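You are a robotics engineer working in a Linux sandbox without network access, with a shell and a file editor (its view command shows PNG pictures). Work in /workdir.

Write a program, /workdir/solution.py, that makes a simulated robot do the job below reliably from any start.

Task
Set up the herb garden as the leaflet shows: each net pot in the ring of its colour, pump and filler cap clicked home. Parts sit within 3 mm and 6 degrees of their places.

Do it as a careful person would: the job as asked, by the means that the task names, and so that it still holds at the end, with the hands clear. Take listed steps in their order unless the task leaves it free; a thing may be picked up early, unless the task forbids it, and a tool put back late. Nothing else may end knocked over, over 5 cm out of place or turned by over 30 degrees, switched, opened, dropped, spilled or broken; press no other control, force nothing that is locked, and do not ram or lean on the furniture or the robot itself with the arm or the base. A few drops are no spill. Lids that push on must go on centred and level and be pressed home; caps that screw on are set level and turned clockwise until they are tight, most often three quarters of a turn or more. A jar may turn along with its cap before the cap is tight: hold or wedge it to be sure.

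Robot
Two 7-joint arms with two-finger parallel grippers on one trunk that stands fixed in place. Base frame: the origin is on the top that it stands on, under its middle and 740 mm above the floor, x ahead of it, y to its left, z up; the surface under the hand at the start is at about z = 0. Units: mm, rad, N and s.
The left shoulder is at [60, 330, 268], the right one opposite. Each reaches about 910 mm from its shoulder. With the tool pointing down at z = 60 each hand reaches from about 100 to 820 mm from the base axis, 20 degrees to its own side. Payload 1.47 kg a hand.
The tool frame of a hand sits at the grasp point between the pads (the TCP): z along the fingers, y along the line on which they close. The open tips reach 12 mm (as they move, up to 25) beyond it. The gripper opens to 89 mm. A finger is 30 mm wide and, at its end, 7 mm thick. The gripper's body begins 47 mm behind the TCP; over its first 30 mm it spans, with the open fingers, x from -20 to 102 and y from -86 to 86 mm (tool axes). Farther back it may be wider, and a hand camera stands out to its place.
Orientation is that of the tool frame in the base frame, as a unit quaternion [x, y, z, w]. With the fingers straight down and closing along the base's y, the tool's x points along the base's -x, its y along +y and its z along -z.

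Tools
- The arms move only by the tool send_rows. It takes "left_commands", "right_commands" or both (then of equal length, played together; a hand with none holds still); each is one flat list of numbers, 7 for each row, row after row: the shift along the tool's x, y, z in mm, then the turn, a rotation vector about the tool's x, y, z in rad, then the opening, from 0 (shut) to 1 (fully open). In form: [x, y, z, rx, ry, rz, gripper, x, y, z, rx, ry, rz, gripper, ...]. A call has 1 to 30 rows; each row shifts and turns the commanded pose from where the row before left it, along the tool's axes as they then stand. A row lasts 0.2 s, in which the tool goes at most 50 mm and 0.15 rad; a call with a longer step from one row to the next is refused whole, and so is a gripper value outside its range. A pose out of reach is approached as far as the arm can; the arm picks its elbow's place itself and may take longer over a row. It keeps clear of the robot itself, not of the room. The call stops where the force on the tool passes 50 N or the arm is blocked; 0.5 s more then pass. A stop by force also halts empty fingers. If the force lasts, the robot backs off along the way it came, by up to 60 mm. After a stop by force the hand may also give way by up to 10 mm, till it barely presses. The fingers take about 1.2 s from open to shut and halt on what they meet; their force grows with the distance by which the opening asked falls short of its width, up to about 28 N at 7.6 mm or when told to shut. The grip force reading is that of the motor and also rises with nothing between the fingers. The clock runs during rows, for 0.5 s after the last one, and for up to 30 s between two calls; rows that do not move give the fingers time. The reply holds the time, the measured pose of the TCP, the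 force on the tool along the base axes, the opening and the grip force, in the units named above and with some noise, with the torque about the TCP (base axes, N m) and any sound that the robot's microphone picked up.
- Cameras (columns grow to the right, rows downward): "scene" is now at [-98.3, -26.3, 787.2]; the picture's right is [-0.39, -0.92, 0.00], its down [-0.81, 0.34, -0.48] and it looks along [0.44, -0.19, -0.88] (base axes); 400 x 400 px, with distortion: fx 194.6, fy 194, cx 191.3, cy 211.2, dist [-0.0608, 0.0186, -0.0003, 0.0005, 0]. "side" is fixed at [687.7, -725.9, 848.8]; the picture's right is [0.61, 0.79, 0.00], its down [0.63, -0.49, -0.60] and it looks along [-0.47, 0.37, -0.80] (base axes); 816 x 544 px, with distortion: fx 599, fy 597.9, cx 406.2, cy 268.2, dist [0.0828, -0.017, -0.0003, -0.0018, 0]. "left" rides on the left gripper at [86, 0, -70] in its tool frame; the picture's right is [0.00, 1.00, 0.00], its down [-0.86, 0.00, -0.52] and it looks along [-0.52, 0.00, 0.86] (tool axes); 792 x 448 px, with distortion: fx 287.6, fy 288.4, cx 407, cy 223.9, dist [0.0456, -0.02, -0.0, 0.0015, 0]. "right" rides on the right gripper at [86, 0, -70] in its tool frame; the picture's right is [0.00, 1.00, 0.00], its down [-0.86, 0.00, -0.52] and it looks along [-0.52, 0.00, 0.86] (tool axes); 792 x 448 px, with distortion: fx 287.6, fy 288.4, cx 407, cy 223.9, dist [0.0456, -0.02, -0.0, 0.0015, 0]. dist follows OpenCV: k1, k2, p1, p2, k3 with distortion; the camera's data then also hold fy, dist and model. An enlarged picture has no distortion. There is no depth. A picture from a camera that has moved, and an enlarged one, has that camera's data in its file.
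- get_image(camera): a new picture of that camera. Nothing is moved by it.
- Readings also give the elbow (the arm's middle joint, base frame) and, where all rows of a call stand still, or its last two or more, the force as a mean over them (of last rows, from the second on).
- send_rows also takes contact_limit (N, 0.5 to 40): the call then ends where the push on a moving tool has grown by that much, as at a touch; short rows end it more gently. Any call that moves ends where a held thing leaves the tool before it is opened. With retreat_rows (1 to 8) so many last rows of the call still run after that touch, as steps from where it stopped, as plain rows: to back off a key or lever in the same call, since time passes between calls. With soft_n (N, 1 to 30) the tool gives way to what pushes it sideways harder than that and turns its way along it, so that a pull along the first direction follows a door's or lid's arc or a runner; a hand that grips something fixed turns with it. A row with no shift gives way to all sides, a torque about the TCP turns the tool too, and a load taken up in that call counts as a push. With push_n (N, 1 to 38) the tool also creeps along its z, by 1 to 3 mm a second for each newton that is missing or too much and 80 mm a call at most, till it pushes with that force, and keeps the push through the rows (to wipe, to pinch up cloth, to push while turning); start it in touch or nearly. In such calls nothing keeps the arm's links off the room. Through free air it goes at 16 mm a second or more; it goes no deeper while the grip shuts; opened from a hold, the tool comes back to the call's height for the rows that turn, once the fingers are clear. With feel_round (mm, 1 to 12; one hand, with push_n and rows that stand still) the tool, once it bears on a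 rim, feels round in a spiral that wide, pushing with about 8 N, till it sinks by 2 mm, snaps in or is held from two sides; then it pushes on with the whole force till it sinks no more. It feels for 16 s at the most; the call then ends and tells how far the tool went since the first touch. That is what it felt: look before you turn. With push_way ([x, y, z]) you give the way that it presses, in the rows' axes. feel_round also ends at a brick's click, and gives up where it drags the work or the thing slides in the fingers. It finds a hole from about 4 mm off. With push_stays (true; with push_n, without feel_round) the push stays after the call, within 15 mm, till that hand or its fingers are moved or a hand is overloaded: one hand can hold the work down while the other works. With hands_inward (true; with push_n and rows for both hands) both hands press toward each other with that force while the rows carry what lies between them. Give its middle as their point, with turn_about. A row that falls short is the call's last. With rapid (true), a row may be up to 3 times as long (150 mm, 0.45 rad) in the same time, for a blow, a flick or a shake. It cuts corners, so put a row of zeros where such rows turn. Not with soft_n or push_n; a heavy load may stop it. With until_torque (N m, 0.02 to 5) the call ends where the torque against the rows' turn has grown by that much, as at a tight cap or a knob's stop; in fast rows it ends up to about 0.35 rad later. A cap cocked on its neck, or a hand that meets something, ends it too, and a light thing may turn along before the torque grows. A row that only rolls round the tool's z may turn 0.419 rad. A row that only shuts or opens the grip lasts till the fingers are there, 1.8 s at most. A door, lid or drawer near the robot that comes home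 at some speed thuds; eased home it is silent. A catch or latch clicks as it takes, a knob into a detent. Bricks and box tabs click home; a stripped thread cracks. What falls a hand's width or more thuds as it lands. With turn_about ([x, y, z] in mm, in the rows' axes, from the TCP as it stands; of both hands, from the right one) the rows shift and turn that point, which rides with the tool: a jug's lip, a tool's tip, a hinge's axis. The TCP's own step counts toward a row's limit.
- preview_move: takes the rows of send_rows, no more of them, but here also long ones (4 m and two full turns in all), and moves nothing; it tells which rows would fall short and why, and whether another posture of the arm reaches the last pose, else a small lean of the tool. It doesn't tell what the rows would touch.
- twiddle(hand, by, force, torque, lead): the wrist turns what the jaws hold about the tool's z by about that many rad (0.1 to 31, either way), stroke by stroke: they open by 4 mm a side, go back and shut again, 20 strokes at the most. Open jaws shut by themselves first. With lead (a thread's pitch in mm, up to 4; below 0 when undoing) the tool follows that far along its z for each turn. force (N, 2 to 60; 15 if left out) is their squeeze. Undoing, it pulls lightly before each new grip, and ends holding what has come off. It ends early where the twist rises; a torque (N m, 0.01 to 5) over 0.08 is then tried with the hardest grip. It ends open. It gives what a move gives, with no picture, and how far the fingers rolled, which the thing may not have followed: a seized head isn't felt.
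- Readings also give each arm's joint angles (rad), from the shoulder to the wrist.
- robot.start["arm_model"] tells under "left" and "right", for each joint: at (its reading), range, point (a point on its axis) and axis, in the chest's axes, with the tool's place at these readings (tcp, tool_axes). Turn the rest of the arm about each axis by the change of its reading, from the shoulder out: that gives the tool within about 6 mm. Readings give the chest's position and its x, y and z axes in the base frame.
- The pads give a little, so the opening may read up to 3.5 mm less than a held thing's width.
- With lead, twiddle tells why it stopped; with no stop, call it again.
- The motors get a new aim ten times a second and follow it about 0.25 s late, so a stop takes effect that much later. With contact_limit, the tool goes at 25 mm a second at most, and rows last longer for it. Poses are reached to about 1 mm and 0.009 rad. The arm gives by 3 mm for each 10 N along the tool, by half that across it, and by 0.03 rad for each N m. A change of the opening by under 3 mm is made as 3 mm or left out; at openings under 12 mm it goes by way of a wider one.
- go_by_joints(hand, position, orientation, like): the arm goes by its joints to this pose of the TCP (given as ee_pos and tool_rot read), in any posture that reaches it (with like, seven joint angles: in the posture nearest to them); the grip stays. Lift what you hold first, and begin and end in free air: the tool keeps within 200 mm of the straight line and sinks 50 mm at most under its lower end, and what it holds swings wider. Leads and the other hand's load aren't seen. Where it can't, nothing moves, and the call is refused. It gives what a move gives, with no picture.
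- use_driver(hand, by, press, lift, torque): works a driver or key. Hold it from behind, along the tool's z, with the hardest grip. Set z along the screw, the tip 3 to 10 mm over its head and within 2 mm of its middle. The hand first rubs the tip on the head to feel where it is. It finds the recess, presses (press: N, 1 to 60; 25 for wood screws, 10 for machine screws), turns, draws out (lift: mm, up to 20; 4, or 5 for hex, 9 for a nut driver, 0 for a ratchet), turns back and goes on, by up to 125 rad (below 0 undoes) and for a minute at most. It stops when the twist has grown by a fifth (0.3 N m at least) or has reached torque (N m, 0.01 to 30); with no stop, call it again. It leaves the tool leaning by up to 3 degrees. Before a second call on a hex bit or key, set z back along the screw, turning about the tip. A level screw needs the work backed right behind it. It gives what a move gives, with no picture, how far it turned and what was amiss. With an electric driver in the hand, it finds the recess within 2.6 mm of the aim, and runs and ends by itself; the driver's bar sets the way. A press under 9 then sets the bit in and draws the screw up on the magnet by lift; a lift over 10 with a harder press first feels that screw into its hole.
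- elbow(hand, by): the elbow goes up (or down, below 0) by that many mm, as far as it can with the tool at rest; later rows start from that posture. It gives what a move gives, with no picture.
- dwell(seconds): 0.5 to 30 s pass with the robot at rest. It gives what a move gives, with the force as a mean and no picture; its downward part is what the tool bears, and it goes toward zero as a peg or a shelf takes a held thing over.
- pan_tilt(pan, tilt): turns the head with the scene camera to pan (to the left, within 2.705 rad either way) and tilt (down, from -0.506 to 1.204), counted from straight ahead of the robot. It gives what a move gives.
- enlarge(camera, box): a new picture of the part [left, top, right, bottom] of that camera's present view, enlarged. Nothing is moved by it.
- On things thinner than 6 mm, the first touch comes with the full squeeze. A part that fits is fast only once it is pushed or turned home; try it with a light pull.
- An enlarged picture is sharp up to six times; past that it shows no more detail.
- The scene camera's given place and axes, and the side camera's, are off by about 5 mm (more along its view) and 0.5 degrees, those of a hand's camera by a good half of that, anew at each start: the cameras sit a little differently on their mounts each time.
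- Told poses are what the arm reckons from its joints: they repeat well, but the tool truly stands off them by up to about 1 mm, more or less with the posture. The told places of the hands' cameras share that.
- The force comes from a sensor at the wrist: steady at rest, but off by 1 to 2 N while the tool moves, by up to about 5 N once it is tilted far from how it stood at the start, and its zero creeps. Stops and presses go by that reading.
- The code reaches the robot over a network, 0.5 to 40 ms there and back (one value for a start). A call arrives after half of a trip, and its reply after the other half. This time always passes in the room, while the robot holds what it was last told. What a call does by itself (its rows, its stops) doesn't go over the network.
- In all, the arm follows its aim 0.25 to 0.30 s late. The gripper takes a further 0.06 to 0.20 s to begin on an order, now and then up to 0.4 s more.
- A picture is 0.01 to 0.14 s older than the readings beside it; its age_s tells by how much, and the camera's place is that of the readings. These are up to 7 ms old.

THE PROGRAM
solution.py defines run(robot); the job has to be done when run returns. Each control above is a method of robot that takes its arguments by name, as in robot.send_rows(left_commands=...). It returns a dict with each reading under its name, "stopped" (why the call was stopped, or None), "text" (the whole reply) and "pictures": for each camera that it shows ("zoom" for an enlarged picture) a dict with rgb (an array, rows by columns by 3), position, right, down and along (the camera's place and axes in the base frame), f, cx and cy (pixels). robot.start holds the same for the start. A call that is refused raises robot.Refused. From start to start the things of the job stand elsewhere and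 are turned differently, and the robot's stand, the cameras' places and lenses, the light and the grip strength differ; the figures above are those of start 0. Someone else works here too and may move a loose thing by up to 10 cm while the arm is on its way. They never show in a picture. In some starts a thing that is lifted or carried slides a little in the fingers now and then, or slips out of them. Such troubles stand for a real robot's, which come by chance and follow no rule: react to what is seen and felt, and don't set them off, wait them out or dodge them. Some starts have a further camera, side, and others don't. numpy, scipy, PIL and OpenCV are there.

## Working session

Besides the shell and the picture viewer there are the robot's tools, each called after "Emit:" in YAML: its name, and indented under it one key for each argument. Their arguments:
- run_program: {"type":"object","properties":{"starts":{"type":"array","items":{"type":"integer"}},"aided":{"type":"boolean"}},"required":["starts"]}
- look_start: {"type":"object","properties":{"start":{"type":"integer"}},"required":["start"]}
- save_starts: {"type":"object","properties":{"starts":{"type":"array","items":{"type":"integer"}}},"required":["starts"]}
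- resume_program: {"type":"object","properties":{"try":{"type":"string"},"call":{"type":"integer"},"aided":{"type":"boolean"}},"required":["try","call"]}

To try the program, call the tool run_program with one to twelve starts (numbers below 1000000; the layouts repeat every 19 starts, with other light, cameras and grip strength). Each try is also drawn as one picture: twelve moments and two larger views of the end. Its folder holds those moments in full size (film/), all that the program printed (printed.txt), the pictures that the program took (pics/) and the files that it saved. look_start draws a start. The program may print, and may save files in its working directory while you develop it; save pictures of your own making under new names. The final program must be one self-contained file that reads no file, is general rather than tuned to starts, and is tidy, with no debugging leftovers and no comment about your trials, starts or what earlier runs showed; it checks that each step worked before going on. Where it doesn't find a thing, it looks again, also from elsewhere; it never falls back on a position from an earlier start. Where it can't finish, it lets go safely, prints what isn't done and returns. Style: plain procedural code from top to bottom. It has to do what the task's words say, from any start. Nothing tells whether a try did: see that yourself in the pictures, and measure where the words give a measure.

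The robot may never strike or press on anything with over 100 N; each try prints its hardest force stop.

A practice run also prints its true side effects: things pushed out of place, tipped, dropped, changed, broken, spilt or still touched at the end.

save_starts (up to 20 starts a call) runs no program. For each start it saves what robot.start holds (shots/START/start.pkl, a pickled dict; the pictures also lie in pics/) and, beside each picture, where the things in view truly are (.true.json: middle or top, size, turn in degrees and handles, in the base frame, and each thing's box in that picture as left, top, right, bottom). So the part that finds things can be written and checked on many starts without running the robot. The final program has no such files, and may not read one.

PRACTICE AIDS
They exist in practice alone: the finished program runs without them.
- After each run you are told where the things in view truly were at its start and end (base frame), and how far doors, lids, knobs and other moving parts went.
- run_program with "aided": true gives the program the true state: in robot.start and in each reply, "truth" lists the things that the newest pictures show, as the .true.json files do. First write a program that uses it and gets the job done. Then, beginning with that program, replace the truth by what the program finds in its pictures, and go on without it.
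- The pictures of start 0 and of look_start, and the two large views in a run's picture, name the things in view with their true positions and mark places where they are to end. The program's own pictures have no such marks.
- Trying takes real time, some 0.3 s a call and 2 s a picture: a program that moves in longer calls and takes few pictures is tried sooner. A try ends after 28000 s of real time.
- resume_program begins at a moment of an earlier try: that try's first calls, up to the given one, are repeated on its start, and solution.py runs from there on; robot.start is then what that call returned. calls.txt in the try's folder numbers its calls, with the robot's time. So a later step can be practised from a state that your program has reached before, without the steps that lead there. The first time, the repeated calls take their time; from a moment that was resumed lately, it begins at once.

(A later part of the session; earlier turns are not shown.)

```bash
cd /workdir && cat src/a_base.py src/d_move.py
```

```text
"""Sets up the herb garden: float, pump, deck, pots, plugs, domes, cap, post, lamp.

Every part is found and measured by fitting its shape to the edges in pictures of the hand cameras.
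Poses are 4 x 4 matrices in the base frame; lengths are in mm and angles in rad.
"""
import re
from types import SimpleNamespace

import cv2
import numpy as np
from scipy.linalg import block_diag
from scipy.optimize import least_squares, linear_sum_assignment
from scipy.spatial import ConvexHull, cKDTree
from scipy.spatial.transform import Rotation

UP = np.array([0.0, 0.0, 1.0])
DOWN = np.diag([-1.0, 1.0, -1.0])
HANDS = ("left", "right")
SIDE = {"left": 1, "right": -1}
SHOULDER = {"left": np.array([60.0, 330.0]), "right": np.array([60.0, -330.0])}
FULL_WIDTH = 88.8

state = SimpleNamespace()


class Trouble(Exception):
    """A step did not work out."""


# ---------------------------------------------------------------- poses

def rot(vector):
    return Rotation.from_rotvec(np.asarray(vector, float)).as_matrix()


def rotvec(matrix):
    return Rotation.from_matrix(matrix[:3, :3]).as_rotvec()


def about_z(angle):
    return rot([0, 0, angle])


def about_y(angle):
    return rot([0, angle, 0])


def frame(position=(0, 0, 0), axes=None):
    pose = np.eye(4)
    pose[:3, 3] = position
    if axes is not None:
        pose[:3, :3] = axes
    return pose


def inverse(pose):
    return frame(-pose[:3, :3].T @ pose[:3, 3], pose[:3, :3].T)


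def apply(pose, points):
    return np.asarray(points, float) @ pose[:3, :3].T + pose[:3, 3]


def shifted(pose, by):
    return frame(pose[:3, 3] + by, pose[:3, :3])


def unit(vector):
    return vector / np.maximum(np.linalg.norm(vector, axis=-1, keepdims=True), 1e-9)


def wrap(angle):
    return (angle + np.pi) % (2 * np.pi) - np.pi


def turn_between(a, b):
    """The rotation vector that takes direction a to direction b the shortest way."""
    axis = np.cross(a, b)
    return unit(axis) * np.arctan2(np.linalg.norm(axis), np.dot(a, b))


def heading(pose):
    return np.arctan2(pose[1, 0], pose[0, 0])


def lean(pose):
    """The angle between a part's own z axis and the vertical."""
    return np.arccos(np.clip(pose[2, 2], -1, 1))


def grid(xs, ys, zs=(0.0,)):
    return np.stack(np.meshgrid(xs, ys, zs, indexing="ij"), -1).reshape(-1, 3).astype(float)


# ---------------------------------------------------------------- shapes

def block(x0, x1, y0, y1, z0, z1):
    return grid((x0, x1), (y0, y1), (z0, z1))


def circle(radius, z, x=0.0, y=0.0, count=32):
    angles = np.arange(count) * 2 * np.pi / count
    return np.stack([x + radius * np.cos(angles), y + radius * np.sin(angles), np.full(count, float(z))], 1)


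def rectangle(x0, x1, y0, y1, z):
    return np.array([(x0, y0, z), (x1, y0, z), (x1, y1, z), (x0, y1, z)], float)


def lathe(*profile, x=0.0, y=0.0):
    return np.vstack([circle(radius, z, x, y) for radius, z in profile])


def hull_planes(corners):
    return np.unique(ConvexHull(corners).equations.round(5), axis=0)


def make_shape(solids, holes=(), spacing=1.5, white=False):
    """Samples the edges of convex solids and of holes or marks in their level faces.

    The top faces of a white shape are brighter than whatever borders on them.
    """
    edges = []
    for corners in solids:
        hull = ConvexHull(corners)
        for face, (triangle, neighbours) in enumerate(zip(hull.simplices, hull.neighbors)):
            for k, other in enumerate(neighbours):
                first, second = hull.equations[face, :3], hull.equations[other, :3]
                if other > face and first @ second < 0.9999:
                    off_top = second if first[2] > 0.99 else first if second[2] > 0.99 else 0 * UP
                    edges.append((*corners[np.delete(triangle, k)], first, second, off_top))
    for outline in holes:
        edges += [(a, b, UP, UP, np.cross(UP, unit(b - a))) for a, b in zip(outline, np.roll(outline, -1, 0))]
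    samples = []
    for a, b, *normals in edges:
        count = max(1, round(np.linalg.norm(b - a) / spacing))
        samples += [(a + (b - a) * (k + 0.5) / count, unit(b - a), *normals) for k in range(count)]
    points, ways, first, second, off_top = np.array(samples).transpose(1, 0, 2)
    bend = (first * second).sum(1)
    corners, hulls = np.vstack(solids), [hull_planes(solid) for solid in solids]
    inside, skin = [], [points[::max(1, round(3 / spacing))]]
    for solid, planes in zip(solids, hulls):
        low, high = solid.min(0), solid.max(0)
        filling = grid(*(np.linspace(a, b, int((b - a) / (2 * spacing)) + 3) for a, b in zip(low, high)))
        depth = -(filling @ planes[:, :3].T + planes[:, 3]).max(1)
        inside.append(filling[depth > 1])
        skin.append(filling[np.abs(depth) < 0.01])
    return {"points": points, "ways": ways, "first": first, "second": second, "darker": off_top * white,
            "sharp": (bend < 0.9) | (bend > 0.99995), "solids": solids, "corners": corners,
            "hulls": hulls, "inside": np.vstack(inside), "skin": np.vstack(skin),
            "middle": (corners.min(0) + corners.max(0)) / 2, "radius": np.linalg.norm(np.ptp(corners, axis=0)) / 2}


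def hidden(hulls, eye, points):
    """Which points lie behind any of the convex hulls as seen from the eye."""
    result = np.zeros(len(points), bool)
    for planes in hulls:
        start = planes[:, :3] @ eye + planes[:, 3] + 0.05
        slope = (points - eye) @ planes[:, :3].T
        crossing = -start / np.where(np.abs(slope) < 1e-9, 1e-9, slope)
        enter = np.where(slope < -1e-9, crossing, 0).max(1)
        leave = np.where(slope >= -1e-9, crossing, 1).min(1)
        result |= (enter < leave) & (enter < 0.999)
    return result


# Tank, deck and lamp have x towards their back and y along their length. The origin lies in the middle of a
# part's foot; that of the lamp lies on its top, over the socket.
RING_Y = (84.0, 28.0, -28.0, -84.0)
RING_X = 18.0
POT_COLOURS = ("yellow", "orange", "green", "purple")
CUP_AT = (-32.0, 100.0, 4.0)
PEG_AT = (-32.0, -50.0, 4.0)
FILLER_AT = (-33.0, -100.0, 5.0)
SOCKET_X = 72.5
RIM_Z = 64.5
LEDGE_Z = 56.0

SHAPES = {
    "tank": make_shape(
        [block(-60, -56, -130, 130, 0, RIM_Z), block(56, 60, -130, 130, 0, RIM_Z),
         block(-60, 60, -130, -126, 0, RIM_Z), block(-60, 60, 126, 130, 0, RIM_Z), block(-60, 60, -130, 130, 0, 4),
         block(-56, 56, 120, 126, 0, LEDGE_Z), block(-56, 56, -126, -120, 0, LEDGE_Z),
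         block(60, 85, -12.5, 12.5, 0, RIM_Z), lathe((15.6, 4), (15.6, 22), x=CUP_AT[0], y=CUP_AT[1])],
        [rectangle(SOCKET_X - 8.3, SOCKET_X + 8.3, -8.3, 8.3, RIM_Z), circle(13.4, 22, *CUP_AT[:2])],
        spacing=3, white=True),
    "deck": make_shape(
        [block(-54.8, 54.8, -124.8, 124.8, 0, 5), block(-49.6, -38.4, -34.5, 34.5, 5, 22.5)],
        [circle(radius, 5, RING_X, y) for radius in (27, 18.8) for y in RING_Y]
        + [circle(4.8, 5, *CUP_AT[:2]), circle(9, 5, *FILLER_AT[:2])], spacing=3),
    "lamp": make_shape(
        [block(-75.5, -35.5, -109.7, 109.7, -13.6, 0), block(-35.5, 12.3, -12.3, 12.3, -14, 0),
         block(-12.3, 12.3, -12.3, 12.3, -38, -14)], [rectangle(-58.5, -52.5, -100, 100, 0)], spacing=3, white=True),
    "post": make_shape([block(-8, 8, -8, 8, 0, 170)], spacing=2),
    "float": make_shape([lathe((12, 0), (12, 25.5), (8, 29.5)), lathe((3, 29.5), (3, 67.7), (1, 70))]),
    "pump": make_shape([lathe((16, 0), (16, 26.5), (14.5, 28)), lathe((5, 28), (5, 39), (4, 40))]),
    "pot": make_shape([lathe((13, 0), (17.8, 34)), lathe((21, 34), (21, 44))], [circle(16.5, 44)]),
    "plug": make_shape([lathe((10.2, 0), (14.2, 36), (14.2, 54))], [circle(4, 54)]),
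    "dome": make_shape([lathe((25, 0), (25, 32.5), (22, 36))]),
    "cap": make_shape([lathe((8.8, 0), (8.8, 5.3)), lathe((12.4, 5.3), (12.4, 16.5), (11, 18))]),
    "leaflet": make_shape([np.vstack([block(0, 150, -210, 210, 0, 3), block(140, 150, -210, 210, 285, 290)])],
                          spacing=8),
    "rack": make_shape([block(-14, 14, -14, 14, 0, 30), block(-110, -20, 35, 45, 0, 25),
                        block(-110, -20, 155, 165, 0, 25)], spacing=3),
    "column": make_shape([lathe((64, 0), (64, 12)), lathe((50, 12), (50, 160)), lathe((62, 160), (62, 330))], spacing=8),
    "pole": make_shape([lathe((50, 0), (50, 110)), lathe((18, 110), (18, 600))], spacing=8),
}


def tip_reach(width):
    """How far the fingertips reach beyond the TCP at an opening: they move on an arc."""
    return np.sqrt(55 ** 2 - (width / 2 - 9) ** 2) - 30.6


def finger_boxes(width, widest=None):
    """Boxes (tool frame) that hold the fingers and their links at all openings from width to widest."""
    inner, outer = width / 2, (widest or width) / 2
    tip, back = tip_reach(max(width, 18)), tip_reach(widest or width)
    one = [(-15, 15, inner, outer + 7, back - 41, tip), (-10, 10, inner, outer + 14, back - 42, tip - 9),
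           (-12, 12, inner + 2, outer + 24, back - 55, tip - 38),
           (-10, 10, inner + 10, min(outer + 52, 86), back - 85, tip - 52)]
    return one + [(x0, x1, -y1, -y0, z0, z1) for x0, x1, y0, y1, z0, z1 in one]


BODY_BOXES = [(-24, 24, -52, 52, -85, -47), (-38, 38, -55, 55, -185, -85), (-56, -30, -22, 22, -119, -79),
              (-48, 48, -48, 48, -300, -185)]
CAMERA_BOXES = [(72, 108, -14, 14, -100, -65), (30, 80, -8, 8, -130, -85)]


# ---------------------------------------------------------------- moving

def tool_pose(hand):
    return frame(state.reading[hand + "_ee_pos"], Rotation.from_quat(state.reading[hand + "_tool_rot"]).as_matrix())


def jaw_width(hand):
    return state.reading[hand + "_gripper_width"]


def pointing_down(position, yaw, pitch=0.0):
    """A tool pose; at yaw 0 the camera is on the robot's side of the fingers."""
    return frame(position, about_z(yaw) @ about_y(pitch) @ DOWN)


def polar(hand, pose):
    """Radius, azimuth and height round the hand's shoulder, the wrist's roll and the tool's lean (two numbers)."""
    x, y = pose[:2, 3] - SHOULDER[hand]
    azimuth, tilt = np.arctan2(y, x), turn_between(-UP, pose[:3, 2])
    roll = wrap(heading(rot(-tilt) @ pose[:3, :3] @ DOWN) - azimuth - np.pi)
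    return np.array([np.hypot(x, y), azimuth, pose[2, 3], roll, *(about_z(-azimuth) @ tilt)[:2]])


def from_polar(hand, place):
    radius, azimuth, z, roll, *tilt = place
    x, y = SHOULDER[hand] + radius * np.array([np.cos(azimuth), np.sin(azimuth)])
    return frame((x, y, z), about_z(azimuth) @ rot([*tilt, 0]) @ about_z(roll + np.pi) @ DOWN)


def arc(hand, start, goal, step=40.0, turn=0.135):
    """Poses on a way round the shoulder, on which the wrist never rolls through its stop."""
    first = polar(hand, start)
    span = polar(hand, goal) - first
    length = np.linalg.norm([span[0], span[1] * (first[0] + max(span[0], 0)), span[2]])
    leaning = np.linalg.norm([first[4:], first[4:] + span[4:]], axis=1).max()
    angle = np.hypot(span[1] + span[3], np.linalg.norm(span[4:])) + leaning * min(abs(span[1]), abs(span[3]))
    count = int(max(length / step, angle / turn)) + 1
    return [from_polar(hand, first + span * k / count) for k in range(1, count + 1)]


def line(start, goal, step=40.0):
    shift, turn = goal[:3, 3] - start[:3, 3], rotvec(goal @ inverse(start))
    count = int(max(np.linalg.norm(shift) / step, np.linalg.norm(turn) / 0.135)) + 1
    return [frame(start[:3, 3] + shift * k / count, rot(turn * k / count) @ start[:3, :3])
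            for k in range(1, count + 1)]


def commands(hand, poses):
    steps = [inverse(a) @ b for a, b in zip([state.aim[hand], *poses], poses)]
    return {hand + "_commands": [float(x) for step in steps for x in (*step[:3, 3], *rotvec(step), state.opening[hand])]}


def play(hand, poses, **options):
    """Takes the tool through the poses; returns why it was stopped, if it was."""
    for first in range(0, len(poses), 30):
        batch = poses[first:first + 30]
        state.reading = state.robot.send_rows(**commands(hand, batch), **options)
        miss = inverse(batch[-1]) @ tool_pose(hand)
        share = 1.0 if state.reading["stopped"] or np.linalg.norm(miss[:3, 3]) > 2 else 0.3
        state.aim[hand] = batch[-1] @ frame(share * miss[:3, 3], rot(share * rotvec(miss)))
        if state.reading["stopped"]:
            return state.reading["stopped"]
    return None


def follow(hand, poses):
    """Takes the tool through the poses and makes sure that it has arrived."""
    stopped = play(hand, [*poses, poses[-1]])
    miss = inverse(poses[-1]) @ tool_pose(hand)
    if stopped or np.linalg.norm(miss[:3, 3]) > 4 or np.linalg.norm(rotvec(miss)) > 0.05:
        raise Trouble(f"the {hand} hand did not arrive ({stopped or 'out of reach'})")


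def in_reach(hand, *goals, skip=0):
    """Whether the arm can go to each of the goals in turn; the ways to the first skip of them do not count."""
    poses, counted = [state.aim[hand]], 1
    for k, goal in enumerate(goals):
        poses += arc(hand, poses[-1], goal, 150, 0.6)
        counted = len(poses) - 1 if k < skip else counted
    chosen = np.unique(np.linspace(1, len(poses) - 1, 30).round().astype(int))
    try:
        text = state.robot.preview_move(**commands(hand, [poses[k] for k in chosen]))["text"]
    except state.robot.Refused:
        return False
    if "fall short" not in text:
        return True
    rows = re.findall(r"\d+", text.split("fall short")[1].split("(")[0])
    return bool(rows) and all(chosen[int(row) - 1] < counted for row in rows)


def set_jaws(hand, width):
    state.opening[hand] = float(np.clip(width / FULL_WIDTH, 0, 1))
    play(hand, [state.aim[hand]] * 2)


def at_height(pose, z):
    return shifted(pose, (z - pose[2, 3]) * UP)
```

```bash
cd /workdir && cat src/b_fit.py src/c_find.py
```

```text
# ---------------------------------------------------------------- fitting shapes to pictures

def camera_pose(picture):
    axes = np.stack([picture["right"], picture["down"], picture["along"]], 1)
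    return frame(picture["position"], Rotation.from_matrix(axes).as_matrix())


def make_view(hand, picture, width):
    """An enlarged (undistorted) picture with all that is needed to measure in it."""
    told = camera_pose(picture)
    held_at = told @ inverse(state.camera_on_tool[hand])
    own = [block(*np.add(box, (-1, 1) * 3)) for box in finger_boxes(width) + BODY_BOXES[:1]]
    return {"hand": hand, "told": told, "tool": held_at, "own": [hull_planes(box) for box in own],
            "fingers": [apply(held_at, box) for box in own],
            "f": picture["f"], "centre": np.array([picture["cx"], picture["cy"]]), "rgb": picture["rgb"],
            "smooth": cv2.GaussianBlur(picture["rgb"].astype(np.float32), (0, 0), 0.8)}


def camera(view):
    return view["told"] @ state.mount[view["hand"]]


def project(view, points):
    local = apply(inverse(camera(view)), points)
    return view["centre"] + view["f"] * local[..., :2] / np.maximum(local[..., 2:], 1)


def in_sight(view, points, blockers=()):
    """Which points are in the picture and neither behind the hand nor behind a blocker (kind, pose)."""
    pixels = project(view, points)
    result = (pixels > 3).all(1) & (pixels < np.array(view["rgb"].shape[1::-1]) - 4).all(1)
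    eye = camera(view)[:3, 3]
    for hulls, pose in [(view["own"], view["tool"])] + [(SHAPES[kind]["hulls"], pose) for kind, pose in blockers]:
        if result.any():
            back = inverse(pose)
            result[result] = ~hidden(hulls, apply(back, eye), apply(back, points[result]))
    return result


def in_the_way(kind, pose, views, things):
    """Those of the things (kind, pose) that may hide some of a part in the views."""
    centre, radius = middle(kind, pose), SHAPES[kind]["radius"]
    sight = np.vstack([np.linspace(centre, camera(view)[:3, 3], 20) for view in views])
    return [(other, at) for other, at in things if other != "dome"
            and np.linalg.norm(sight - middle(other, at), axis=1).min() < radius + SHAPES[other]["radius"] + 10]


def edges_in_view(kind, pose, view, blockers=()):
    """The edge samples of a part that a view shows, or None.

    "rate" is how many pixels an edge moves along its normal for each mm that its point moves.
    """
    shape, seen_from = SHAPES[kind], camera(view)
    rays = apply(inverse(pose), seen_from[:3, 3]) - shape["points"]
    first, second = (rays * shape["first"]).sum(1) > 0, (rays * shape["second"]).sum(1) > 0
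    chosen = np.flatnonzero((first != second) | (first & shape["sharp"]))
    chosen = chosen[in_sight(view, apply(pose, shape["points"][chosen]), [(kind, pose), *blockers])]
    if len(chosen) < 8:
        return None
    points = apply(pose, shape["points"][chosen])
    pixels = project(view, points)
    along, darker = (project(view, points + 0.1 * shape[key][chosen] @ pose[:3, :3].T) - pixels
                     for key in ("ways", "darker"))
    normals = unit(along)[:, ::-1] * [-1, 1]
    local = apply(inverse(seen_from), points)
    rate = view["f"] / local[:, 2:] * np.column_stack([normals, -(normals * local[:, :2]).sum(1) / local[:, 2]])
    return {"points": points, "pixels": pixels, "normals": normals, "rate": rate @ seen_from[:3, :3].T,
            "falling": np.sign((darker * normals).sum(1)), "scale": view["f"] / np.median(local[:, 2])}


def edge_strengths(view, edges, count, step=1.0):
    """The change of colour across each edge sample, at offsets of -count to count steps along its normal."""
    offsets = np.arange(-count - 1, count + 2)[None, :, None] * step
    normals = edges["normals"]
    line = edges["pixels"][:, None] + offsets * normals[:, None]
    colours = sum(cv2.remap(view["smooth"], (line + beside * normals[:, None, ::-1] * [1, -1]).astype(np.float32),
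                            None, cv2.INTER_LINEAR, borderMode=cv2.BORDER_REPLICATE) for beside in (-1.5, 0, 1.5))
    change = (colours[:, 2:] - colours[:, :-2]) / 6
    falling = edges["falling"][:, None]
    return np.where(falling == 0, np.linalg.norm(change, axis=2), np.maximum(0, -falling * change.sum(2) / 1.7))


def edge_offsets(view, edges, count):
    """For each edge sample, the offset (pixels) of the likeliest edge near it, and how sure that edge is."""
    strength = edge_strengths(view, edges, count + 1)
    inner, offsets = strength[:, 1:-1], np.arange(-count, count + 1)
    peaks = (inner >= strength[:, :-2]) & (inner > strength[:, 2:]) & (inner > 1.5)
    merit = peaks * np.sqrt(np.minimum(inner, 20)) * np.exp(-0.5 * (offsets / (0.6 * count)) ** 2)
    rows, best = np.arange(len(merit)), merit.argmax(1)
    before, peak, after = (strength[rows, best + k] for k in range(3))
    found = merit[rows, best] > 0
    offset = offsets[best] + 0.5 * (before - after) / np.minimum(before - 2 * peak + after, -1e-6)
    return found * offset, found * np.minimum(peak / 6, 1)


def doubt(shift, turn, shift_axes=np.eye(3), turn_axes=np.eye(3)):
    """How far a pose may be off (one standard deviation): shifts along and turns about the given axes."""
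    return block_diag(shift_axes[:3, :3] * shift, turn_axes[:3, :3] * turn)


def middle(kind, pose):
    return apply(pose, SHAPES[kind]["middle"])


def nudged(kind, pose, twist):
    """The pose shifted by twist[:3] and turned by twist[3:] about the part's middle."""
    axes = rot(twist[3:]) @ pose[:3, :3]
    return frame(middle(kind, pose) + twist[:3] - axes @ SHAPES[kind]["middle"], axes)


def twist_rates(edges, about):
    return np.hstack([edges["rate"], np.cross(edges["points"] - about, edges["rate"])])


def rough_fit(kind, pose, views, spread, blockers=()):
    """Searches the whole spread, by random trials that narrow down, for the pose whose edges match best."""
    count, rates, tables = 24, [], []
    for view in views:
        edges = edges_in_view(kind, pose, view, blockers)
        if edges:
            rate = twist_rates(edges, middle(kind, pose)) @ spread
            step = max(0.6, 3 * np.percentile(np.linalg.norm(rate, axis=1), 90) / count)
            strength = edge_strengths(view, edges, count, step)
            rates.append(rate / step)
            tables.append(strength / (strength + 5 * max(1, step)))
    if not rates:
        return pose
    every = slice(None, None, 1 + sum(map(len, rates)) // 500)
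    rates, table = np.vstack(rates)[every], np.vstack(tables)[every].astype(np.float32)
    best, chance = np.zeros((1, 6)), np.random.default_rng(0)
    for blur, width in ((2.0, 1.0), (1.3, 0.4), (0.8, 0.15), (0.5, 0.06)):
        trials = best[chance.integers(len(best), size=1200)] + width * chance.normal(size=(1200, 6))
        columns = np.clip(np.rint(trials @ rates.T).astype(int) + count, 0, 2 * count)
        merit = cv2.GaussianBlur(table, (13, 1), blur)[np.arange(len(rates)), columns].mean(1)
        best = trials[np.argsort(0.002 * (trials ** 2).sum(1) - merit)[:15]]
    return nudged(kind, pose, spread @ best[0])


def edge_weights(edges, offset, sure, count):
    """Robust weights; all the samples of one view together count as about twenty independent ones."""
    noise = max(0.35, 0.08 * edges["scale"])
    return sure / (1 + (3 * offset / count) ** 2) ** 2 * min(1, 20 / len(sure)) / noise ** 2


def fit(kind, guess, views, spread, blockers=(), rough=1):
    """The pose, within about the spread of the guess, at which the part's edges lie on those in the views."""
    pose = guess
    for k in range(rough):
        pose = rough_fit(kind, pose, views, spread * 0.4 ** k, blockers)
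    off = np.linalg.pinv(spread) @ np.r_[middle(kind, pose) - middle(kind, guess), rotvec(pose @ inverse(guess))]
    for count in (5, 4, 3, 3):
        matrix, vector = np.eye(6), -off
        for view in views:
            edges = edges_in_view(kind, pose, view, blockers)
            if edges:
                offset, sure = edge_offsets(view, edges, count)
                rates = twist_rates(edges, middle(kind, pose)) @ spread
                weighted = rates.T * edge_weights(edges, offset, sure, count)
                matrix, vector = matrix + weighted @ rates, vector + weighted @ offset
        off = off + np.linalg.solve(matrix, vector)
        pose = nudged(kind, guess, spread @ off)
    return pose


def edge_support(kind, pose, views, blockers=()):
    """The share of the part's visible edges that the views confirm; each view may be a little off as a whole."""
    votes, total = 0, 10
    for view in views:
        edges = edges_in_view(kind, pose, view, blockers)
        if edges:
            slack = max(1.0, 0.35 * edges["scale"])
            offset, sure = edge_offsets(view, edges, int(2 * slack) + 2)
            shifts = grid(*[np.linspace(-1.2, 1.2, 7) * slack] * 2)[:, :2]
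            votes += ((np.abs(offset - shifts @ edges["normals"].T) < 0.8 * slack) @ np.minimum(1, 2 * sure)).max()
            total += len(offset)
    return votes / total


def calibrate(hand, tank, views):
    """Works out how a hand's camera truly sits on its mount, from views of the tank from all sides."""
    limits = np.r_[3, 3, 5, 0.006, 0.006, 0.006, 20, 20, 0.1]
    marks = rectangle(-60, 60, -100, 100, RIM_Z)
    singles = [fit("tank", tank, [view], doubt((4, 4, 5), (0.002, 0.002, 0.012)), rough=2) for view in views]
    targets = [project(view, apply(single, marks)) for view, single in zip(views, singles)]

    def use(unknowns):
        state.mount[hand] = frame(unknowns[:3], rot(unknowns[3:6]))
        return nudged("tank", tank, np.r_[unknowns[6:8], 0, 0, 0, unknowns[8]])

    def mark_misses(unknowns):
        points = apply(use(unknowns), marks)
        return np.r_[np.ravel([project(view, points) for view in views]) - np.ravel(targets), unknowns / limits]

    def edge_misses(unknowns, matches):
        pose = use(unknowns)
        return np.concatenate([weights * ((project(view, apply(pose, points)) - pixels) * normals).sum(1)
                               for view, points, pixels, normals, weights in matches] + [unknowns / limits])

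    unknowns = least_squares(mark_misses, np.zeros(9), loss="cauchy", x_scale=limits).x
    for count in (4, 3, 3):
        pose, matches = use(unknowns), []
        for view in views:
            edges = edges_in_view("tank", pose, view)
            if edges:
                offset, sure = edge_offsets(view, edges, count)
                matches.append((view, apply(inverse(pose), edges["points"]),
                                edges["pixels"] + offset[:, None] * edges["normals"], edges["normals"],
                                np.sqrt(edge_weights(edges, offset, sure, count))))
        unknowns = least_squares(edge_misses, unknowns, x_scale=limits, args=(matches,)).x
    return use(unknowns)


# ---------------------------------------------------------------- finding the parts

CELL = 2.0
PLAN_X, PLAN_Y = np.arange(-60, 700, CELL), np.arange(-820, 820, CELL)

# Ranges of hue (degrees), saturation and value, once the tank has been made white.
COLOURS = {
    "green": [(95, 150, 0.4, 1, 0.04, 9)],
    "purple": [(250, 310, 0.4, 1, 0.03, 9)],
    "yellow": [(43, 72, 0.52, 1, 0.25, 9), (31, 43, 0.78, 1, 0.2, 9)],
    "orange": [(4, 33, 0.7, 1, 0.2, 9)],
    "red": [(-14, 8, 0.5, 1, 0.22, 9)],
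    "brown": [(5, 28, 0.35, 0.92, 0.2, 0.56), (0, 35, 0.4, 1, 0.03, 0.2)],
    "blue": [(200, 240, 0.32, 1, 0.12, 9)],
    "black and blue": [(-30, 45, 0, 0.35, 0, 0.55), (180, 330, 0, 0.35, 0, 0.55), (-30, 330, 0, 0.8, 0, 0.16),
                       (200, 240, 0.32, 1, 0.12, 9)],
    "white and green": [(-30, 330, 0, 0.2, 0.68, 9), (180, 260, 0, 0.35, 0.95, 9), (95, 150, 0.3, 1, 0.4, 9)],
}
# How far each kind of part leans in the ways in which it can come to rest.
RESTS = {"float": (0, 1.57), "pump": (0, 1.57), "pot": (0, 1.38, np.pi), "plug": (0, 1.455, np.pi),
         "cap": (0, 1.57, np.pi), "lamp": (0, -0.35)}


def plan_point(index, z):
    return np.array([PLAN_X[index[0]], PLAN_Y[index[1]], z])


def plan_cells(points):
    """Column and row in the plan."""
    return (points[..., 1::-1] - [PLAN_Y[0], PLAN_X[0]]) / CELL


def paint(image, outlines, value):
    for outline in outlines:
        cv2.fillConvexPoly(image, cv2.convexHull(np.clip(8 * outline, -1e6, 1e6).astype(np.int32)), value, shift=3)
    return image


def outlines_in(view, kind, pose):
    return [project(view, apply(pose, solid)) for solid in SHAPES[kind]["solids"]]


def from_above(view, image, z):
    """An image of the view redrawn on the level plane at height z, and the mask of what it covers."""
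    lens = np.array([[view["f"], 0, view["centre"][0]], [0, view["f"], view["centre"][1]], [0, 0, 1]])
    to_pixels = lens @ inverse(camera(view))[:3] @ [[0, CELL, PLAN_X[0]], [CELL, 0, PLAN_Y[0]], [0, 0, z], [0, 0, 1]]
    free = paint(np.ones(image.shape[:2], np.float32), [project(view, box) for box in view["fingers"]], 0)
    flags = cv2.INTER_LINEAR | cv2.WARP_INVERSE_MAP
    drawn, covered = (cv2.warpPerspective(each, to_pixels, (len(PLAN_Y), len(PLAN_X)), flags=flags)
                      for each in (image, free))
    depth = np.add.outer(to_pixels[2, 1] * np.arange(len(PLAN_X)), to_pixels[2, 0] * np.arange(len(PLAN_Y)))
    return drawn, cv2.erode(covered, np.ones((3, 3))) * (depth + to_pixels[2, 2] > 0) > 0.99


def peaks(scores, least, apart, most):
    """The indices of the highest scores that lie some way apart."""
    scores, found = scores.astype(np.float32), []
    while len(found) < most and scores.max() > least:
        found.append(np.unravel_index(scores.argmax(), scores.shape))
        cv2.circle(scores, (int(found[-1][1]), int(found[-1][0])), int(apart / CELL), -1, -1)
    return found


def colours_at(views, points, blockers):
    colours = []
    for view in views:
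        columns, rows = project(view, points[in_sight(view, points, blockers)]).astype(int).T
        colours += list(view["smooth"][rows, columns])
    return np.reshape(colours, (-1, 3))


def white_point(views, tank):
    """The colour of the tank's floor where it is brightest without being overexposed."""
    floor = apply(tank, grid(np.arange(-50, 51, 10), np.arange(-110, 111, 10), [4.1]))
    colours = colours_at(views, floor, [("tank", tank)])
    colours = colours[np.argsort(colours.max(1) % 250)[-len(colours) // 10:]]
    return np.median(colours / colours.mean(1, keepdims=True), 0).astype(np.float32) ** 0.85


def disc(diameter):
    return cv2.getStructuringElement(cv2.MORPH_ELLIPSE, (int(diameter / CELL) | 1,) * 2)


def map_table(views, tank):
    """Makes masks of the plan: where the table is, where it is bare and where boards lie on it."""
    around = apply(tank, grid([-80, 110, 130, 150], np.arange(-120, 121, 10)))
    votes = seen = 0
    for hand in HANDS:
        own = [view for view in views if view["hand"] == hand]
        colour = np.median(unit(colours_at(own, around, [("tank", tank)])), 0)
        for view in own:
            alike = np.linalg.norm(unit(view["smooth"]) - colour, axis=2) < 0.06
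            drawn, covered = from_above(view, alike.astype(np.float32), 0)
            votes, seen = votes + drawn * covered, seen + covered
    state.bare = cv2.morphologyEx((votes > 0.6 * seen).astype(np.uint8), cv2.MORPH_OPEN, disc(30))
    table = paint(state.bare.copy(), [np.argwhere(state.bare)[:, ::-1]], 1)
    state.table = cv2.erode(table, disc(40), borderValue=0)
    state.boards = cv2.morphologyEx(table - state.bare, cv2.MORPH_OPEN, disc(90))


def colour_mask(view, colour):
    if "hsv" not in view:
        balanced = view["smooth"] / state.white[view["hand"]] / 255
        hue, saturation, value = cv2.split(cv2.cvtColor(balanced, cv2.COLOR_RGB2HSV))
        view["hsv"] = cv2.merge([(hue + 30) % 360 - 30, saturation, value])
    return np.any([cv2.inRange(view["hsv"], limits[::2], limits[1::2]) for limits in COLOURS[colour]], 0)


def colour_plans(views, colour, z, blockers):
    """For each view, a plan that is positive where the colour is, negative where it is not and 0 where unknown."""
    plans = []
    for view in views:
        image = np.where(colour_mask(view, colour), 1, -0.7).astype(np.float32)
        for kind, pose in blockers:
            if in_sight(view, apply(pose, SHAPES[kind]["points"][::10])).any():
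                paint(image, outlines_in(view, kind, pose), 0)
        plans.append(np.multiply(*from_above(view, image, z)))
    return np.array(plans)


def colour_share(kind, colour, pose, views, blockers):
    """The share of a part's silhouettes that has its colour."""
    inside = matching = 0
    for view in views:
        points = apply(pose, SHAPES[kind]["inside"])
        columns, rows = project(view, points[in_sight(view, points, blockers)]).round().astype(int).T
        if len(rows):
            inside, matching = inside + len(rows), matching + colour_mask(view, colour)[rows, columns].sum()
    return matching / (inside + 5)


def resting(kind, spot, leaning, turn):
    """The pose of a part that rests with its middle over a spot of the ground."""
    axes = about_z(turn) @ about_y(leaning)
    return frame(spot - [*(axes @ SHAPES[kind]["middle"])[:2], (SHAPES[kind]["corners"] @ axes[2]).min()], axes)


def silhouette_match(kind, pose, views, plans, index, z, reach):
    """Shifts a pose, by up to reach cells, to where its silhouettes cover most of the colour; gives score and pose."""
    half = int(np.ptp(SHAPES[kind]["corners"], axis=0).max() / 2 / CELL) + 14
    size, total = 2 * (half + reach) + 1, 0
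    for view, plan in zip(views, plans):
        eye = camera(view)[:3, 3]
        rays = [apply(pose, solid) - eye for solid in SHAPES[kind]["solids"]]
        outlines = [plan_cells(eye + ray * (z - eye[2]) / ray[:, 2:]) - index[::-1] + half for ray in rays]
        stencil = paint(np.zeros((2 * half + 1,) * 2, np.float32), outlines, 1)
        window = cv2.getRectSubPix(plan, (size, size), (float(index[1]), float(index[0])))
        total = total + cv2.matchTemplate(window, stencil, cv2.TM_CCORR) / len(views)
    shift = CELL * (np.array(np.unravel_index(total.argmax(), total.shape)) - reach)
    return total.max(), shifted(pose, [*shift, 0])


def colour_guesses(kind, colour, views, ground, area, blockers, most):
    """For each patch of a part's colour, the pose that explains it best in each way of resting."""
    z, large = ground + 18, kind == "lamp"
    plans = colour_plans(views, colour, z, blockers)
    marks = colour_plans(views, colour.split()[-1], z, blockers) if " " in colour else plans
    share, marked = ((each > 0).sum(0) / ((each != 0).sum(0) + 1.0) for each in (plans, marks))
    patches = np.sqrt(cv2.GaussianBlur(share, (0, 0), 5) * cv2.GaussianBlur(marked, (0, 0), 3))
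    guesses = []
    for index in peaks(patches * area, 0.1, 110 if large else 30, most):
        seeing = [k for k, plan in enumerate(plans)
                  if np.abs(cv2.getRectSubPix(plan, (9, 9), (float(index[1]), float(index[0])))).mean() > 0.1]
        for leaning in RESTS[kind] if seeing else ():
            turns = np.radians(np.arange(0, 360, 8 if large else 20 if 0 < leaning < 3 else 360))
            matches = [silhouette_match(kind, resting(kind, plan_point(index, ground), leaning, turn),
                                        [views[k] for k in seeing], plans[seeing], index, z, 55 if large else 12)
                       for turn in turns]
            for ends in ([matches] if len(turns) == 1 else opposite_ends(matches)):
                guesses.append(max(ends, key=lambda match: match[0]))
    return [pose for score, pose in sorted(guesses, key=lambda match: -match[0]) if score > 0]


def opposite_ends(matches):
    """Splits matches at evenly spaced turns into those near the best one and those that face the other way."""
    best, count = int(np.argmax([score for score, _ in matches])), len(matches)
    return [[matches[(best + side + k) % count] for k in (-1, 0, 1)] for side in (0, count // 2)]


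def outline_guesses(kind, views, rest, z, turns, area, most):
    """Poses, shifted and turned from a pose of rest, whose level edges at height z match those seen from above."""
    field, count = 0, 0.3
    for view in views:
        drawn, covered = from_above(view, view["smooth"], z)
        gx, gy = (cv2.Sobel(drawn, -1, *order, scale=1 / 8) for order in ((0, 1), (1, 0)))
        xx, yy, xy = (gx * gx).sum(2), (gy * gy).sum(2), (gx * gy).sum(2)
        field = field + covered[..., None] * np.dstack([xx - yy, 2 * xy]) / (xx + yy + 9)[..., None]
        count = count + covered
    field = cv2.GaussianBlur((field / count[..., None]).astype(np.float32), (0, 0), 0.7)
    points, ways = apply(rest, SHAPES[kind]["points"]), SHAPES[kind]["ways"] @ rest[:3, :3].T
    level = (np.abs(points[:, 2] - z) < 4) & (np.abs(ways[:, 2]) < 0.1)
    half = int(np.linalg.norm(points[level, :2], axis=1).max() / CELL) + 2
    scores = []
    for turn in turns:
        cells = np.rint(points[level] @ about_z(turn).T / CELL).astype(int)[:, :2] + half
        doubled = 2 * (np.arctan2(ways[level, 1], ways[level, 0]) + turn)
        stencil = np.zeros((2 * half + 1, 2 * half + 1, 2), np.float32)
        np.add.at(stencil, tuple(cells.T), -np.column_stack([np.cos(doubled), np.sin(doubled)]) / level.sum())
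        scores.append(sum(cv2.filter2D(field[..., k], -1, stencil[..., k], borderType=cv2.BORDER_CONSTANT)
                          for k in range(2)))
    scores = np.array(scores)
    return [frame(plan_point(index, 0), about_z(turns[scores[(slice(None), *index)].argmax()])) @ rest
            for index in peaks(scores.max(0) * area, 0.1, 20, most)]
```

```bash
cd /workdir && cat src/e_world.py src/f_plan.py
```

```text
# ---------------------------------------------------------------- what stands where

ROUND = ("float", "pump", "pot", "plug", "dome", "cap")


def scenery(*apart_from):
    """Kind and pose of all that is known to stand on the table."""
    return state.fixtures + [(part.kind, part.pose) for part in state.parts.values()
                             if part.pose is not None and part.name not in [each.name for each in apart_from]]


def take_view(hand, points=None):
    """Enlarges the part of the hand camera's picture that holds the points, or else all that is above the fingers."""
    lens = state.robot.start["pictures"][hand]
    size, centre = np.array(lens["rgb"].shape[1::-1]), np.array([lens["cx"], lens["cy"]])
    if points is None:
        spot, half = centre * [1, 0], 0.31 * size
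    else:
        local = apply(inverse(tool_pose(hand) @ state.camera_on_tool[hand] @ state.mount[hand]), points)
        pixels = np.clip(centre + lens["f"] * local[:, :2] / np.maximum(local[:, 2:], 10), 0, size)
        spot = (pixels.min(0) + pixels.max(0)) / 2
        half = size / 2 * np.clip(1.1 * (np.ptp(pixels, axis=0) / size).max(), 0.3, 1)
    spot = np.clip(spot, half, size - half)
    box = [int(x) for x in (*(spot - half), *(spot + half))]
    return make_view(hand, state.robot.enlarge(camera=hand, box=box)["pictures"]["zoom"], jaw_width(hand))


def showing(views, kind, pose):
    return [view for view in views if in_sight(view, apply(pose, SHAPES[kind]["corners"])).mean() > 0.3]


def merit(part, pose, views, blockers):
    """How well the views bear out a pose: 0 if they do not."""
    support = edge_support(part.kind, pose, views, blockers)
    share = colour_share(part.kind, part.colour, pose, views, blockers) if part.colour else 1
    return support + share if support > 0.42 and share > 0.6 else 0


def measure(part, guess, views, shift, turn, rough=1):
    """Fits a part near a guess; gives the merit and the pose."""
    views = showing(views, part.kind, guess)
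    if not views:
        return 0, guess
    blockers = in_the_way(part.kind, guess, views, scenery(part))
    turn = np.multiply(turn, (1, 1, part.kind not in ROUND))
    pose = fit(part.kind, guess, views, doubt(shift, turn, turn_axes=guess), blockers, rough)
    return merit(part, pose, views, blockers), pose


def ground_levels(spot):
    """The heights of the level surfaces on which a thing may rest at a spot."""
    for name, floor in (("deck", 5), ("tank", 4)):
        pose = state.parts[name].pose
        if pose is not None and (np.abs(apply(inverse(pose), spot)[:2]) < (56, 126)).all():
            return [pose[2, 3] + floor]
    return [0, 8]


def settled(part, pose):
    """The pose made exactly upright and set down on the ground, where it nearly is so."""
    if lean(pose) < 0.06:
        pose = nudged(part.kind, pose, np.r_[0, 0, 0, turn_between(pose[:3, 2], UP)])
    foot = apply(pose, SHAPES[part.kind]["corners"])[:, 2].min()
    gap = min((level - foot for level in ground_levels(pose[:3, 3])), key=abs)
    return shifted(pose, gap * UP) if part.kind in ROUND and abs(gap) < 5 else pose


def guesses_for(part, views, area, ground):
    """Rough poses of a part, with how far they may be off."""
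    others = scenery(part)
    if part.kind in RESTS:
        known = [(kind, pose) for kind, pose in others if kind not in ("tank", "deck", "dome") or part.kind == "lamp"]
        guesses = colour_guesses(part.kind, part.colour, views, ground, area, known, 5)[:8]
        return guesses, *((6, (0.1, 0.1, 0.06)) if part.kind == "lamp" else (3, (0.12, 0.05, 0)))
    free = area.copy()
    for kind, pose in others:
        if kind not in ("tank", "deck", "rack"):
            paint(free, [plan_cells(apply(pose, solid)) for solid in SHAPES[kind]["solids"]], 0)
    foot, top, turns, most, turn = {"tank": (0, RIM_Z, range(-180, 180, 4), 2, (0.001, 0.001, 0.03)),
                                    "deck": (ground + 16, 5, range(-180, 180, 4), 2, (0.005, 0.005, 0.03)),
                                    "post": (8, 170, range(-45, 45, 10), 8, (0.005, 0.005, 0.1)),
                                    "dome": (ground + 2, 34, [0], 6, 0.1)}[part.kind]
    return outline_guesses(part.kind, views, frame(foot * UP), foot + top, np.radians(turns), free, most), 3, turn


def search(part, views, area, ground=4):
    """Looks for a part in the views, within an area of the plan, and notes where it is."""
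    guesses, shift, turn = guesses_for(part, views, area, ground)
    found = [measure(part, guess, views, shift, turn, rough=2) for guess in guesses]
    taken = [middle(kind, pose) for kind, pose in scenery(part) if kind == part.kind]
    found = [(score, pose) for score, pose in found
             if score and all(np.linalg.norm(middle(part.kind, pose) - spot) > 22 for spot in taken)]
    part.pose = settled(part, max(found, key=lambda each: each[0])[1]) if found else None
    return bool(found)


def ring_colours(views):
    """The colour of each of the deck's rings."""
    shares = np.zeros((4, 4))
    for view in views:
        for row, y in enumerate(RING_Y):
            points = apply(state.parts["deck"].pose, circle(23, 5, RING_X, y))
            columns, rows = project(view, points[in_sight(view, points)]).astype(int).T
            shares[row] += [colour_mask(view, colour)[rows, columns].sum() if len(rows) else 0
                            for colour in POT_COLOURS]
    return [POT_COLOURS[k] for k in linear_sum_assignment(shares, maximize=True)[1]]


# ---------------------------------------------------------------- keeping clear of things

def obstacles(things):
    """Points on the surfaces of the boards and the things."""
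    cells = np.argwhere(state.boards[::3, ::3]) * 3
    boards = np.column_stack([PLAN_X[cells[:, 0]], PLAN_Y[cells[:, 1]], np.full(len(cells), 8.0)])
    return np.vstack([boards] + [apply(pose, SHAPES[kind]["skin"]) for kind, pose in things])


def hand_boxes(width, widest=None):
    return finger_boxes(width, widest) + [np.add(box, (-5, 5) * 3) for box in BODY_BOXES + CAMERA_BOXES]


def clearance(pose, boxes, points):
    """The least distance, up to 30 mm, from boxes that ride on the tool to the points and to the table."""
    low, high = np.reshape(boxes, (-1, 3, 2)).transpose(2, 0, 1)
    gap = min(30, (apply(pose, (low + high) / 2)[:, 2] - (high - low) / 2 @ np.abs(pose[2, :3])).min())
    local = apply(inverse(pose), points)
    local = local[((local > low.min(0) - 30) & (local < high.max(0) + 30)).all(1)]
    for box_low, box_high in zip(low, high):
        outside = np.maximum(np.maximum(box_low - local, local - box_high), 0)
        gap = np.sqrt((outside * outside).sum(1).min(initial=max(gap, 0) ** 2))
    return gap


def travel(hand, goal):
    """Goes up, across at the lowest height at which the hand and what it holds clear everything, and down."""
    start, held = state.aim[hand], state.held
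    boxes = hand_boxes(*sorted([jaw_width(hand), FULL_WIDTH * state.opening[hand]]))
    points = obstacles([(kind, pose) for kind, pose in (scenery(held.part) if held else scenery())
                        if kind not in ("column", "pole")])
    if held:
        for solid in SHAPES[held.part.kind]["solids"]:
            corners = apply(held.pose, solid)
            boxes.append(np.column_stack([corners.min(0), corners.max(0)]).ravel())
    high = max(start[2, 3], goal[2, 3])
    for z in [None, *np.arange(high, max(high, 400) + 1, 25)]:
        up, over = (start, goal) if z is None else (at_height(start, z), at_height(goal, z))
        clear = all(clearance(pose, boxes, points) >= 20 for pose in [up, *arc(hand, up, over, 25)])
        if clear and in_reach(hand, up, over, goal):
            across = arc(hand, up, over)
            follow(hand, across if z is None else [*line(start, up), up, *across, over, *line(over, goal)])
            return
    raise Trouble(f"the {hand} hand has no free way")


def park(hand):
    goal = pointing_down((230, 600 * SIDE[hand], 380), np.pi)
    if np.linalg.norm(state.aim[hand][:3, 3] - goal[:3, 3]) > 10:
        travel(hand, goal)


def make_room(hand):
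    """Sends the other hand out of the way."""
    park(HANDS[1 - HANDS.index(hand)])


# ---------------------------------------------------------------- looking round

SURVEY = ((280, 560, 380, 0), (280, 330, 380, 0), (260, 60, 380, 0),
          (410, 60, 380, 0.3), (410, 330, 380, 0.3), (410, 560, 380, 0.3))
SECOND_SURVEY = ((400, 670, 330, 0.15), (400, 450, 330, 0.15), (400, 190, 330, 0.15),
                 (230, 150, 300, -0.15), (320, 400, 300, -0.15), (200, 620, 300, -0.15))


def survey(stations):
    """Views of the whole table."""
    views = []
    for hand in HANDS:
        make_room(hand)
        for x, y, z, pitch in stations:
            try:
                travel(hand, pointing_down((x, SIDE[hand] * y, z), np.pi, pitch))
                views.append(take_view(hand))
            except Trouble:
                continue
    return views


def views_round(hand, spot, stations):
    """Views of a spot from above, each with a roll of the wrist and a distance."""
    views = []
    for roll, distance in stations:
        pose = pointing_down((0, 0, 0), np.arctan2(*(spot[:2] - SHOULDER[hand])[::-1]) + np.pi + roll)
        try:
            travel(hand, shifted(pose, spot - apply(pose @ state.camera_on_tool[hand],
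                                                    distance * unit(np.array([0, -0.2, 1])))))
            views.append(take_view(hand))
        except Trouble:
            continue
    return views


def nearer_hand(spot):
    return "left" if spot[1] > 0 else "right"


def find_again(part, near):
    """Looks for a part round a spot, then over the whole table."""
    hand, part.pose = nearer_hand(near), None
    make_room(hand)
    views = views_round(hand, near * [1, 1, 0] + 30 * UP, ((-1.0, 400), (0.0, 400), (1.0, 400)))
    area = state.table * (np.hypot(PLAN_X[:, None] - near[0], PLAN_Y - near[1]) < 220)
    for stations in (None, SURVEY, SECOND_SURVEY):
        if stations:
            views, area = views + survey(stations), state.table
        deck = state.parts["deck"].pose
        for ground in [4] if deck is None or part.kind not in ROUND else [4, deck[2, 3] + 5]:
            if views and search(part, views, area, ground):
                return
    raise Trouble(f"the {part.name} is not to be seen")


def get_bearings():
    """Finds the tank, calibrates the cameras on it and then finds everything else."""
    tank = state.parts["tank"]
    views = survey(SURVEY)
    if not search(tank, views, state.table):
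        views += survey(SECOND_SURVEY)
        if not search(tank, views, state.table):
            raise Trouble("the tank is not to be seen")
    state.white = {hand: white_point(views, tank.pose) for hand in HANDS}
    search(state.parts["post"], views, state.table)
    leaflet = tank.pose @ frame((208, 0, 0))
    state.fixtures.append(("leaflet", fit("leaflet", leaflet, views, doubt((10, 15, 0), (0, 0, 0.02)), rough=3)))
    for hand in HANDS[::-1]:
        make_room(hand)
        stations = [(roll, distance) for k, roll in enumerate((-2.3, -0.8, 0.8, 2.3))
                    for distance in (410, 190)[::(-1) ** k]]
        own = views_round(hand, apply(tank.pose, RIM_Z * UP), stations)
        own += showing([view for view in views if view["hand"] == hand], "tank", tank.pose)
        tank.pose = calibrate(hand, tank.pose, own)
        state.white[hand] = white_point(own, tank.pose)
    map_table(views, tank.pose)
    for stations in (None, SECOND_SURVEY):
        missing = [part for part in state.parts.values() if part.pose is None or part.name == "post" and not stations]
        views += survey(stations) if missing and stations else []
        for part in missing:
            search(part, views, state.table)
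    if state.parts["post"].pose is not None:
        state.fixtures.append(("rack", state.parts["post"].pose))
    if state.parts["deck"].pose is None:
        raise Trouble("the deck is not to be seen")
    state.rings = ring_colours(views)


# ---------------------------------------------------------------- choosing how to hold a part

# Where the fingertips lie on each kind of part, and how wide it is there.
HOLDS = {"float": [((0, 0, 50), 6), ((0, 0, 10), 24)], "pump": [((0, 0, 12), 32), ((0, 0, 17), 32)],
         "pot": [((0, 0, 36), 42), ((0, 0, 31), 42)], "plug": [((0, 0, 44.5), 28.4), ((0, 0, 34), 28.4)],
         "dome": [((0, 0, 14), 50)], "cap": [((0, 0, 7.5), 24.8), ((0, 0, 11), 24.8)], "post": [((0, 0, 142), 16)],
         "deck": [((-44, 0, 10.5), 11.2)], "lamp": [((-17, 0, -13), 24.6)]}
BACK_OFF = 70.0
JAW_GAPS = (8.0, 4.0)


def grips(kind, pitches):
    """Ways to hold a part: the tool's pose on it and its width. With a positive pitch the camera is uppermost."""
    sides = {"deck": (np.pi / 2, -np.pi / 2), "lamp": (np.pi, 0)}.get(kind, (0,))
    return [SimpleNamespace(width=width, pose=pointing_down(point, side, pitch) @ frame(-tip_reach(width) * UP))
            for pitch in pitches for point, width in HOLDS[kind] for side in sides]


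def spun(kind, pose):
    """All the poses, turned about its axis, in which a part looks the same."""
    count = 24 if kind in ROUND else 4 if kind == "post" else 1
    if kind in ROUND:
        pose = frame(pose[:3, 3], about_z(np.arctan2(pose[1, 2], pose[0, 2])) @ about_y(lean(pose)))
    return [pose @ frame(axes=about_z(2 * np.pi * k / count)) for k in range(count)]


def backed_off(pose, by=BACK_OFF):
    return pose @ frame(-by * UP)


def strain(hand, pose):
    """How awkward a tool pose is for the arm; infinite if it is not worth asking about."""
    radius, _, _, roll, *_ = polar(hand, pose)
    wrist = apply(pose, -330 * UP)
    wrist_radius = np.linalg.norm(wrist[:2] - SHOULDER[hand])
    if (abs(roll) > 2.8 or pose[2, 2] > -0.15 or not 150 < wrist_radius < 730 or np.hypot(*wrist[:2]) < 90
            or any(np.allclose(pose, failed, atol=(0.1, 0.1, 0.1, 15)) for failed in state.failed[hand])):
        return np.inf
    cramped = max(0, 260 - min(radius, wrist_radius)) / 40
    return (0.3 + cramped) * roll ** 2 + max(0, 260 - wrist_radius) / 20 + max(0, wrist_radius - 620) / 20


def jaw_gap(pose, width, points):
    """How wide the jaws can stand off a part on the way in or out, and the clearance that this leaves."""
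    def room(gap):
        boxes, least = hand_boxes(width - 2, width + 2 * gap), 30
        for by in (0, 12, 35, BACK_OFF):
            least = min(least, clearance(backed_off(pose, by), boxes, points)) if least > 0 else 0
        return least
    narrow = room(JAW_GAPS[1])
    return (JAW_GAPS[0] if narrow and room(JAW_GAPS[0]) >= min(narrow, 4) - 0.1 else JAW_GAPS[1]), narrow


def best_pose(hand, poses, width, points, lift=BACK_OFF, tries=4):
    """The easiest of the tool poses that keeps clear of the points and is in reach, or None."""
    rated = []
    for pose in poses:
        cost = strain(hand, pose)
        if cost < np.inf:
            near = points[np.linalg.norm(points - pose[:3, 3], axis=1) < 380]
            gap, room = jaw_gap(pose, width, near)
            if room > 1.2:
                rated.append((cost + 12 / room + 2 * (gap < JAW_GAPS[0]), pose))
    for _, pose in sorted(rated, key=lambda each: each[0])[:tries]:
        if in_reach(hand, backed_off(pose), pose, shifted(pose, lift * UP), skip=1):
            return pose
    return None


def free_spots(hand, part, points):
    """Spots of bare table within easy reach and with room round them, the nearest to the part first."""
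    bare = cv2.erode(state.bare * state.table, disc(70))[::15, ::15]
    spots = np.array([plan_point(15 * index, 0) for index in np.argwhere(bare)])
    radii = np.linalg.norm(spots[:, :2] - SHOULDER[hand], axis=1)
    spots = spots[(radii > 290) & (radii < 620) & (spots[:, 0] > 120)]
    room = cKDTree(points[points[:, 2] > 10, :2]).query(spots[:, :2])[0]
    spots, room = spots[room > 55], room[room > 55]
    return spots[np.argsort(np.linalg.norm(spots - part.pose[:3, 3], axis=1) - 3 * np.minimum(room, 100))]


def stopover(hand, part, grip, leaning, points):
    """A pose on a free spot, upright or lying with its top towards the arm, in which the grip can leave the part."""
    for spot in free_spots(hand, part, points)[:60]:
        towards = np.arctan2(*(SHOULDER[hand] - spot[:2])[::-1])
        for turn in (0,) if leaning == 0 else (0, 0.8, -0.8, 1.6, -1.6):
            rest = resting(part.kind, spot, leaning, towards + turn)
            poses = [each @ grip.pose for each in spun(part.kind, rest)[::1 if leaning else 2]]
            poses = [pose for pose in poses if strain(hand, pose) < 4]
            pose = best_pose(hand, poses, grip.width, points, tries=1)
            if pose is not None:
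                return pose @ inverse(grip.pose)
    return None


def plan_move(part, goal):
    """Chooses hand, grip and tool pose for taking a part to its goal or, failing that, to a better spot."""
    points = obstacles(scenery(part))
    hands = sorted(HANDS, key=lambda hand: np.linalg.norm(part.pose[:2, 3] - SHOULDER[hand]))
    stages = [(None, (0,))]
    if part.kind in ROUND:
        stages += [(0, (0, -0.3, 0.3, 0.95, -0.5, 0.6, 1.1, -0.65, 0.8, 1.25, 1.35)),
                   (np.pi / 2 if part.kind == "dome" else RESTS[part.kind][1], (1.4, -1.4, 1.7, -1.7, 2, -2, 2.4, -2.4))]
    for leaning, pitches in stages:
        for grip in grips(part.kind, pitches):
            for hand in hands:
                pick = best_pose(hand, [each @ grip.pose for each in spun(part.kind, part.pose)], grip.width, points)
                if pick is None:
                    continue
                if leaning is None:
                    poses = [each @ grip.pose for each in spun(part.kind, goal)]
                    if best_pose(hand, poses, grip.width, points) is not None:
                        return hand, grip, pick, None
                elif (rest := stopover(hand, part, grip, leaning, points)) is not None:
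                    return hand, grip, pick, rest
    raise Trouble(f"no hand can get at the {part.name}")
```

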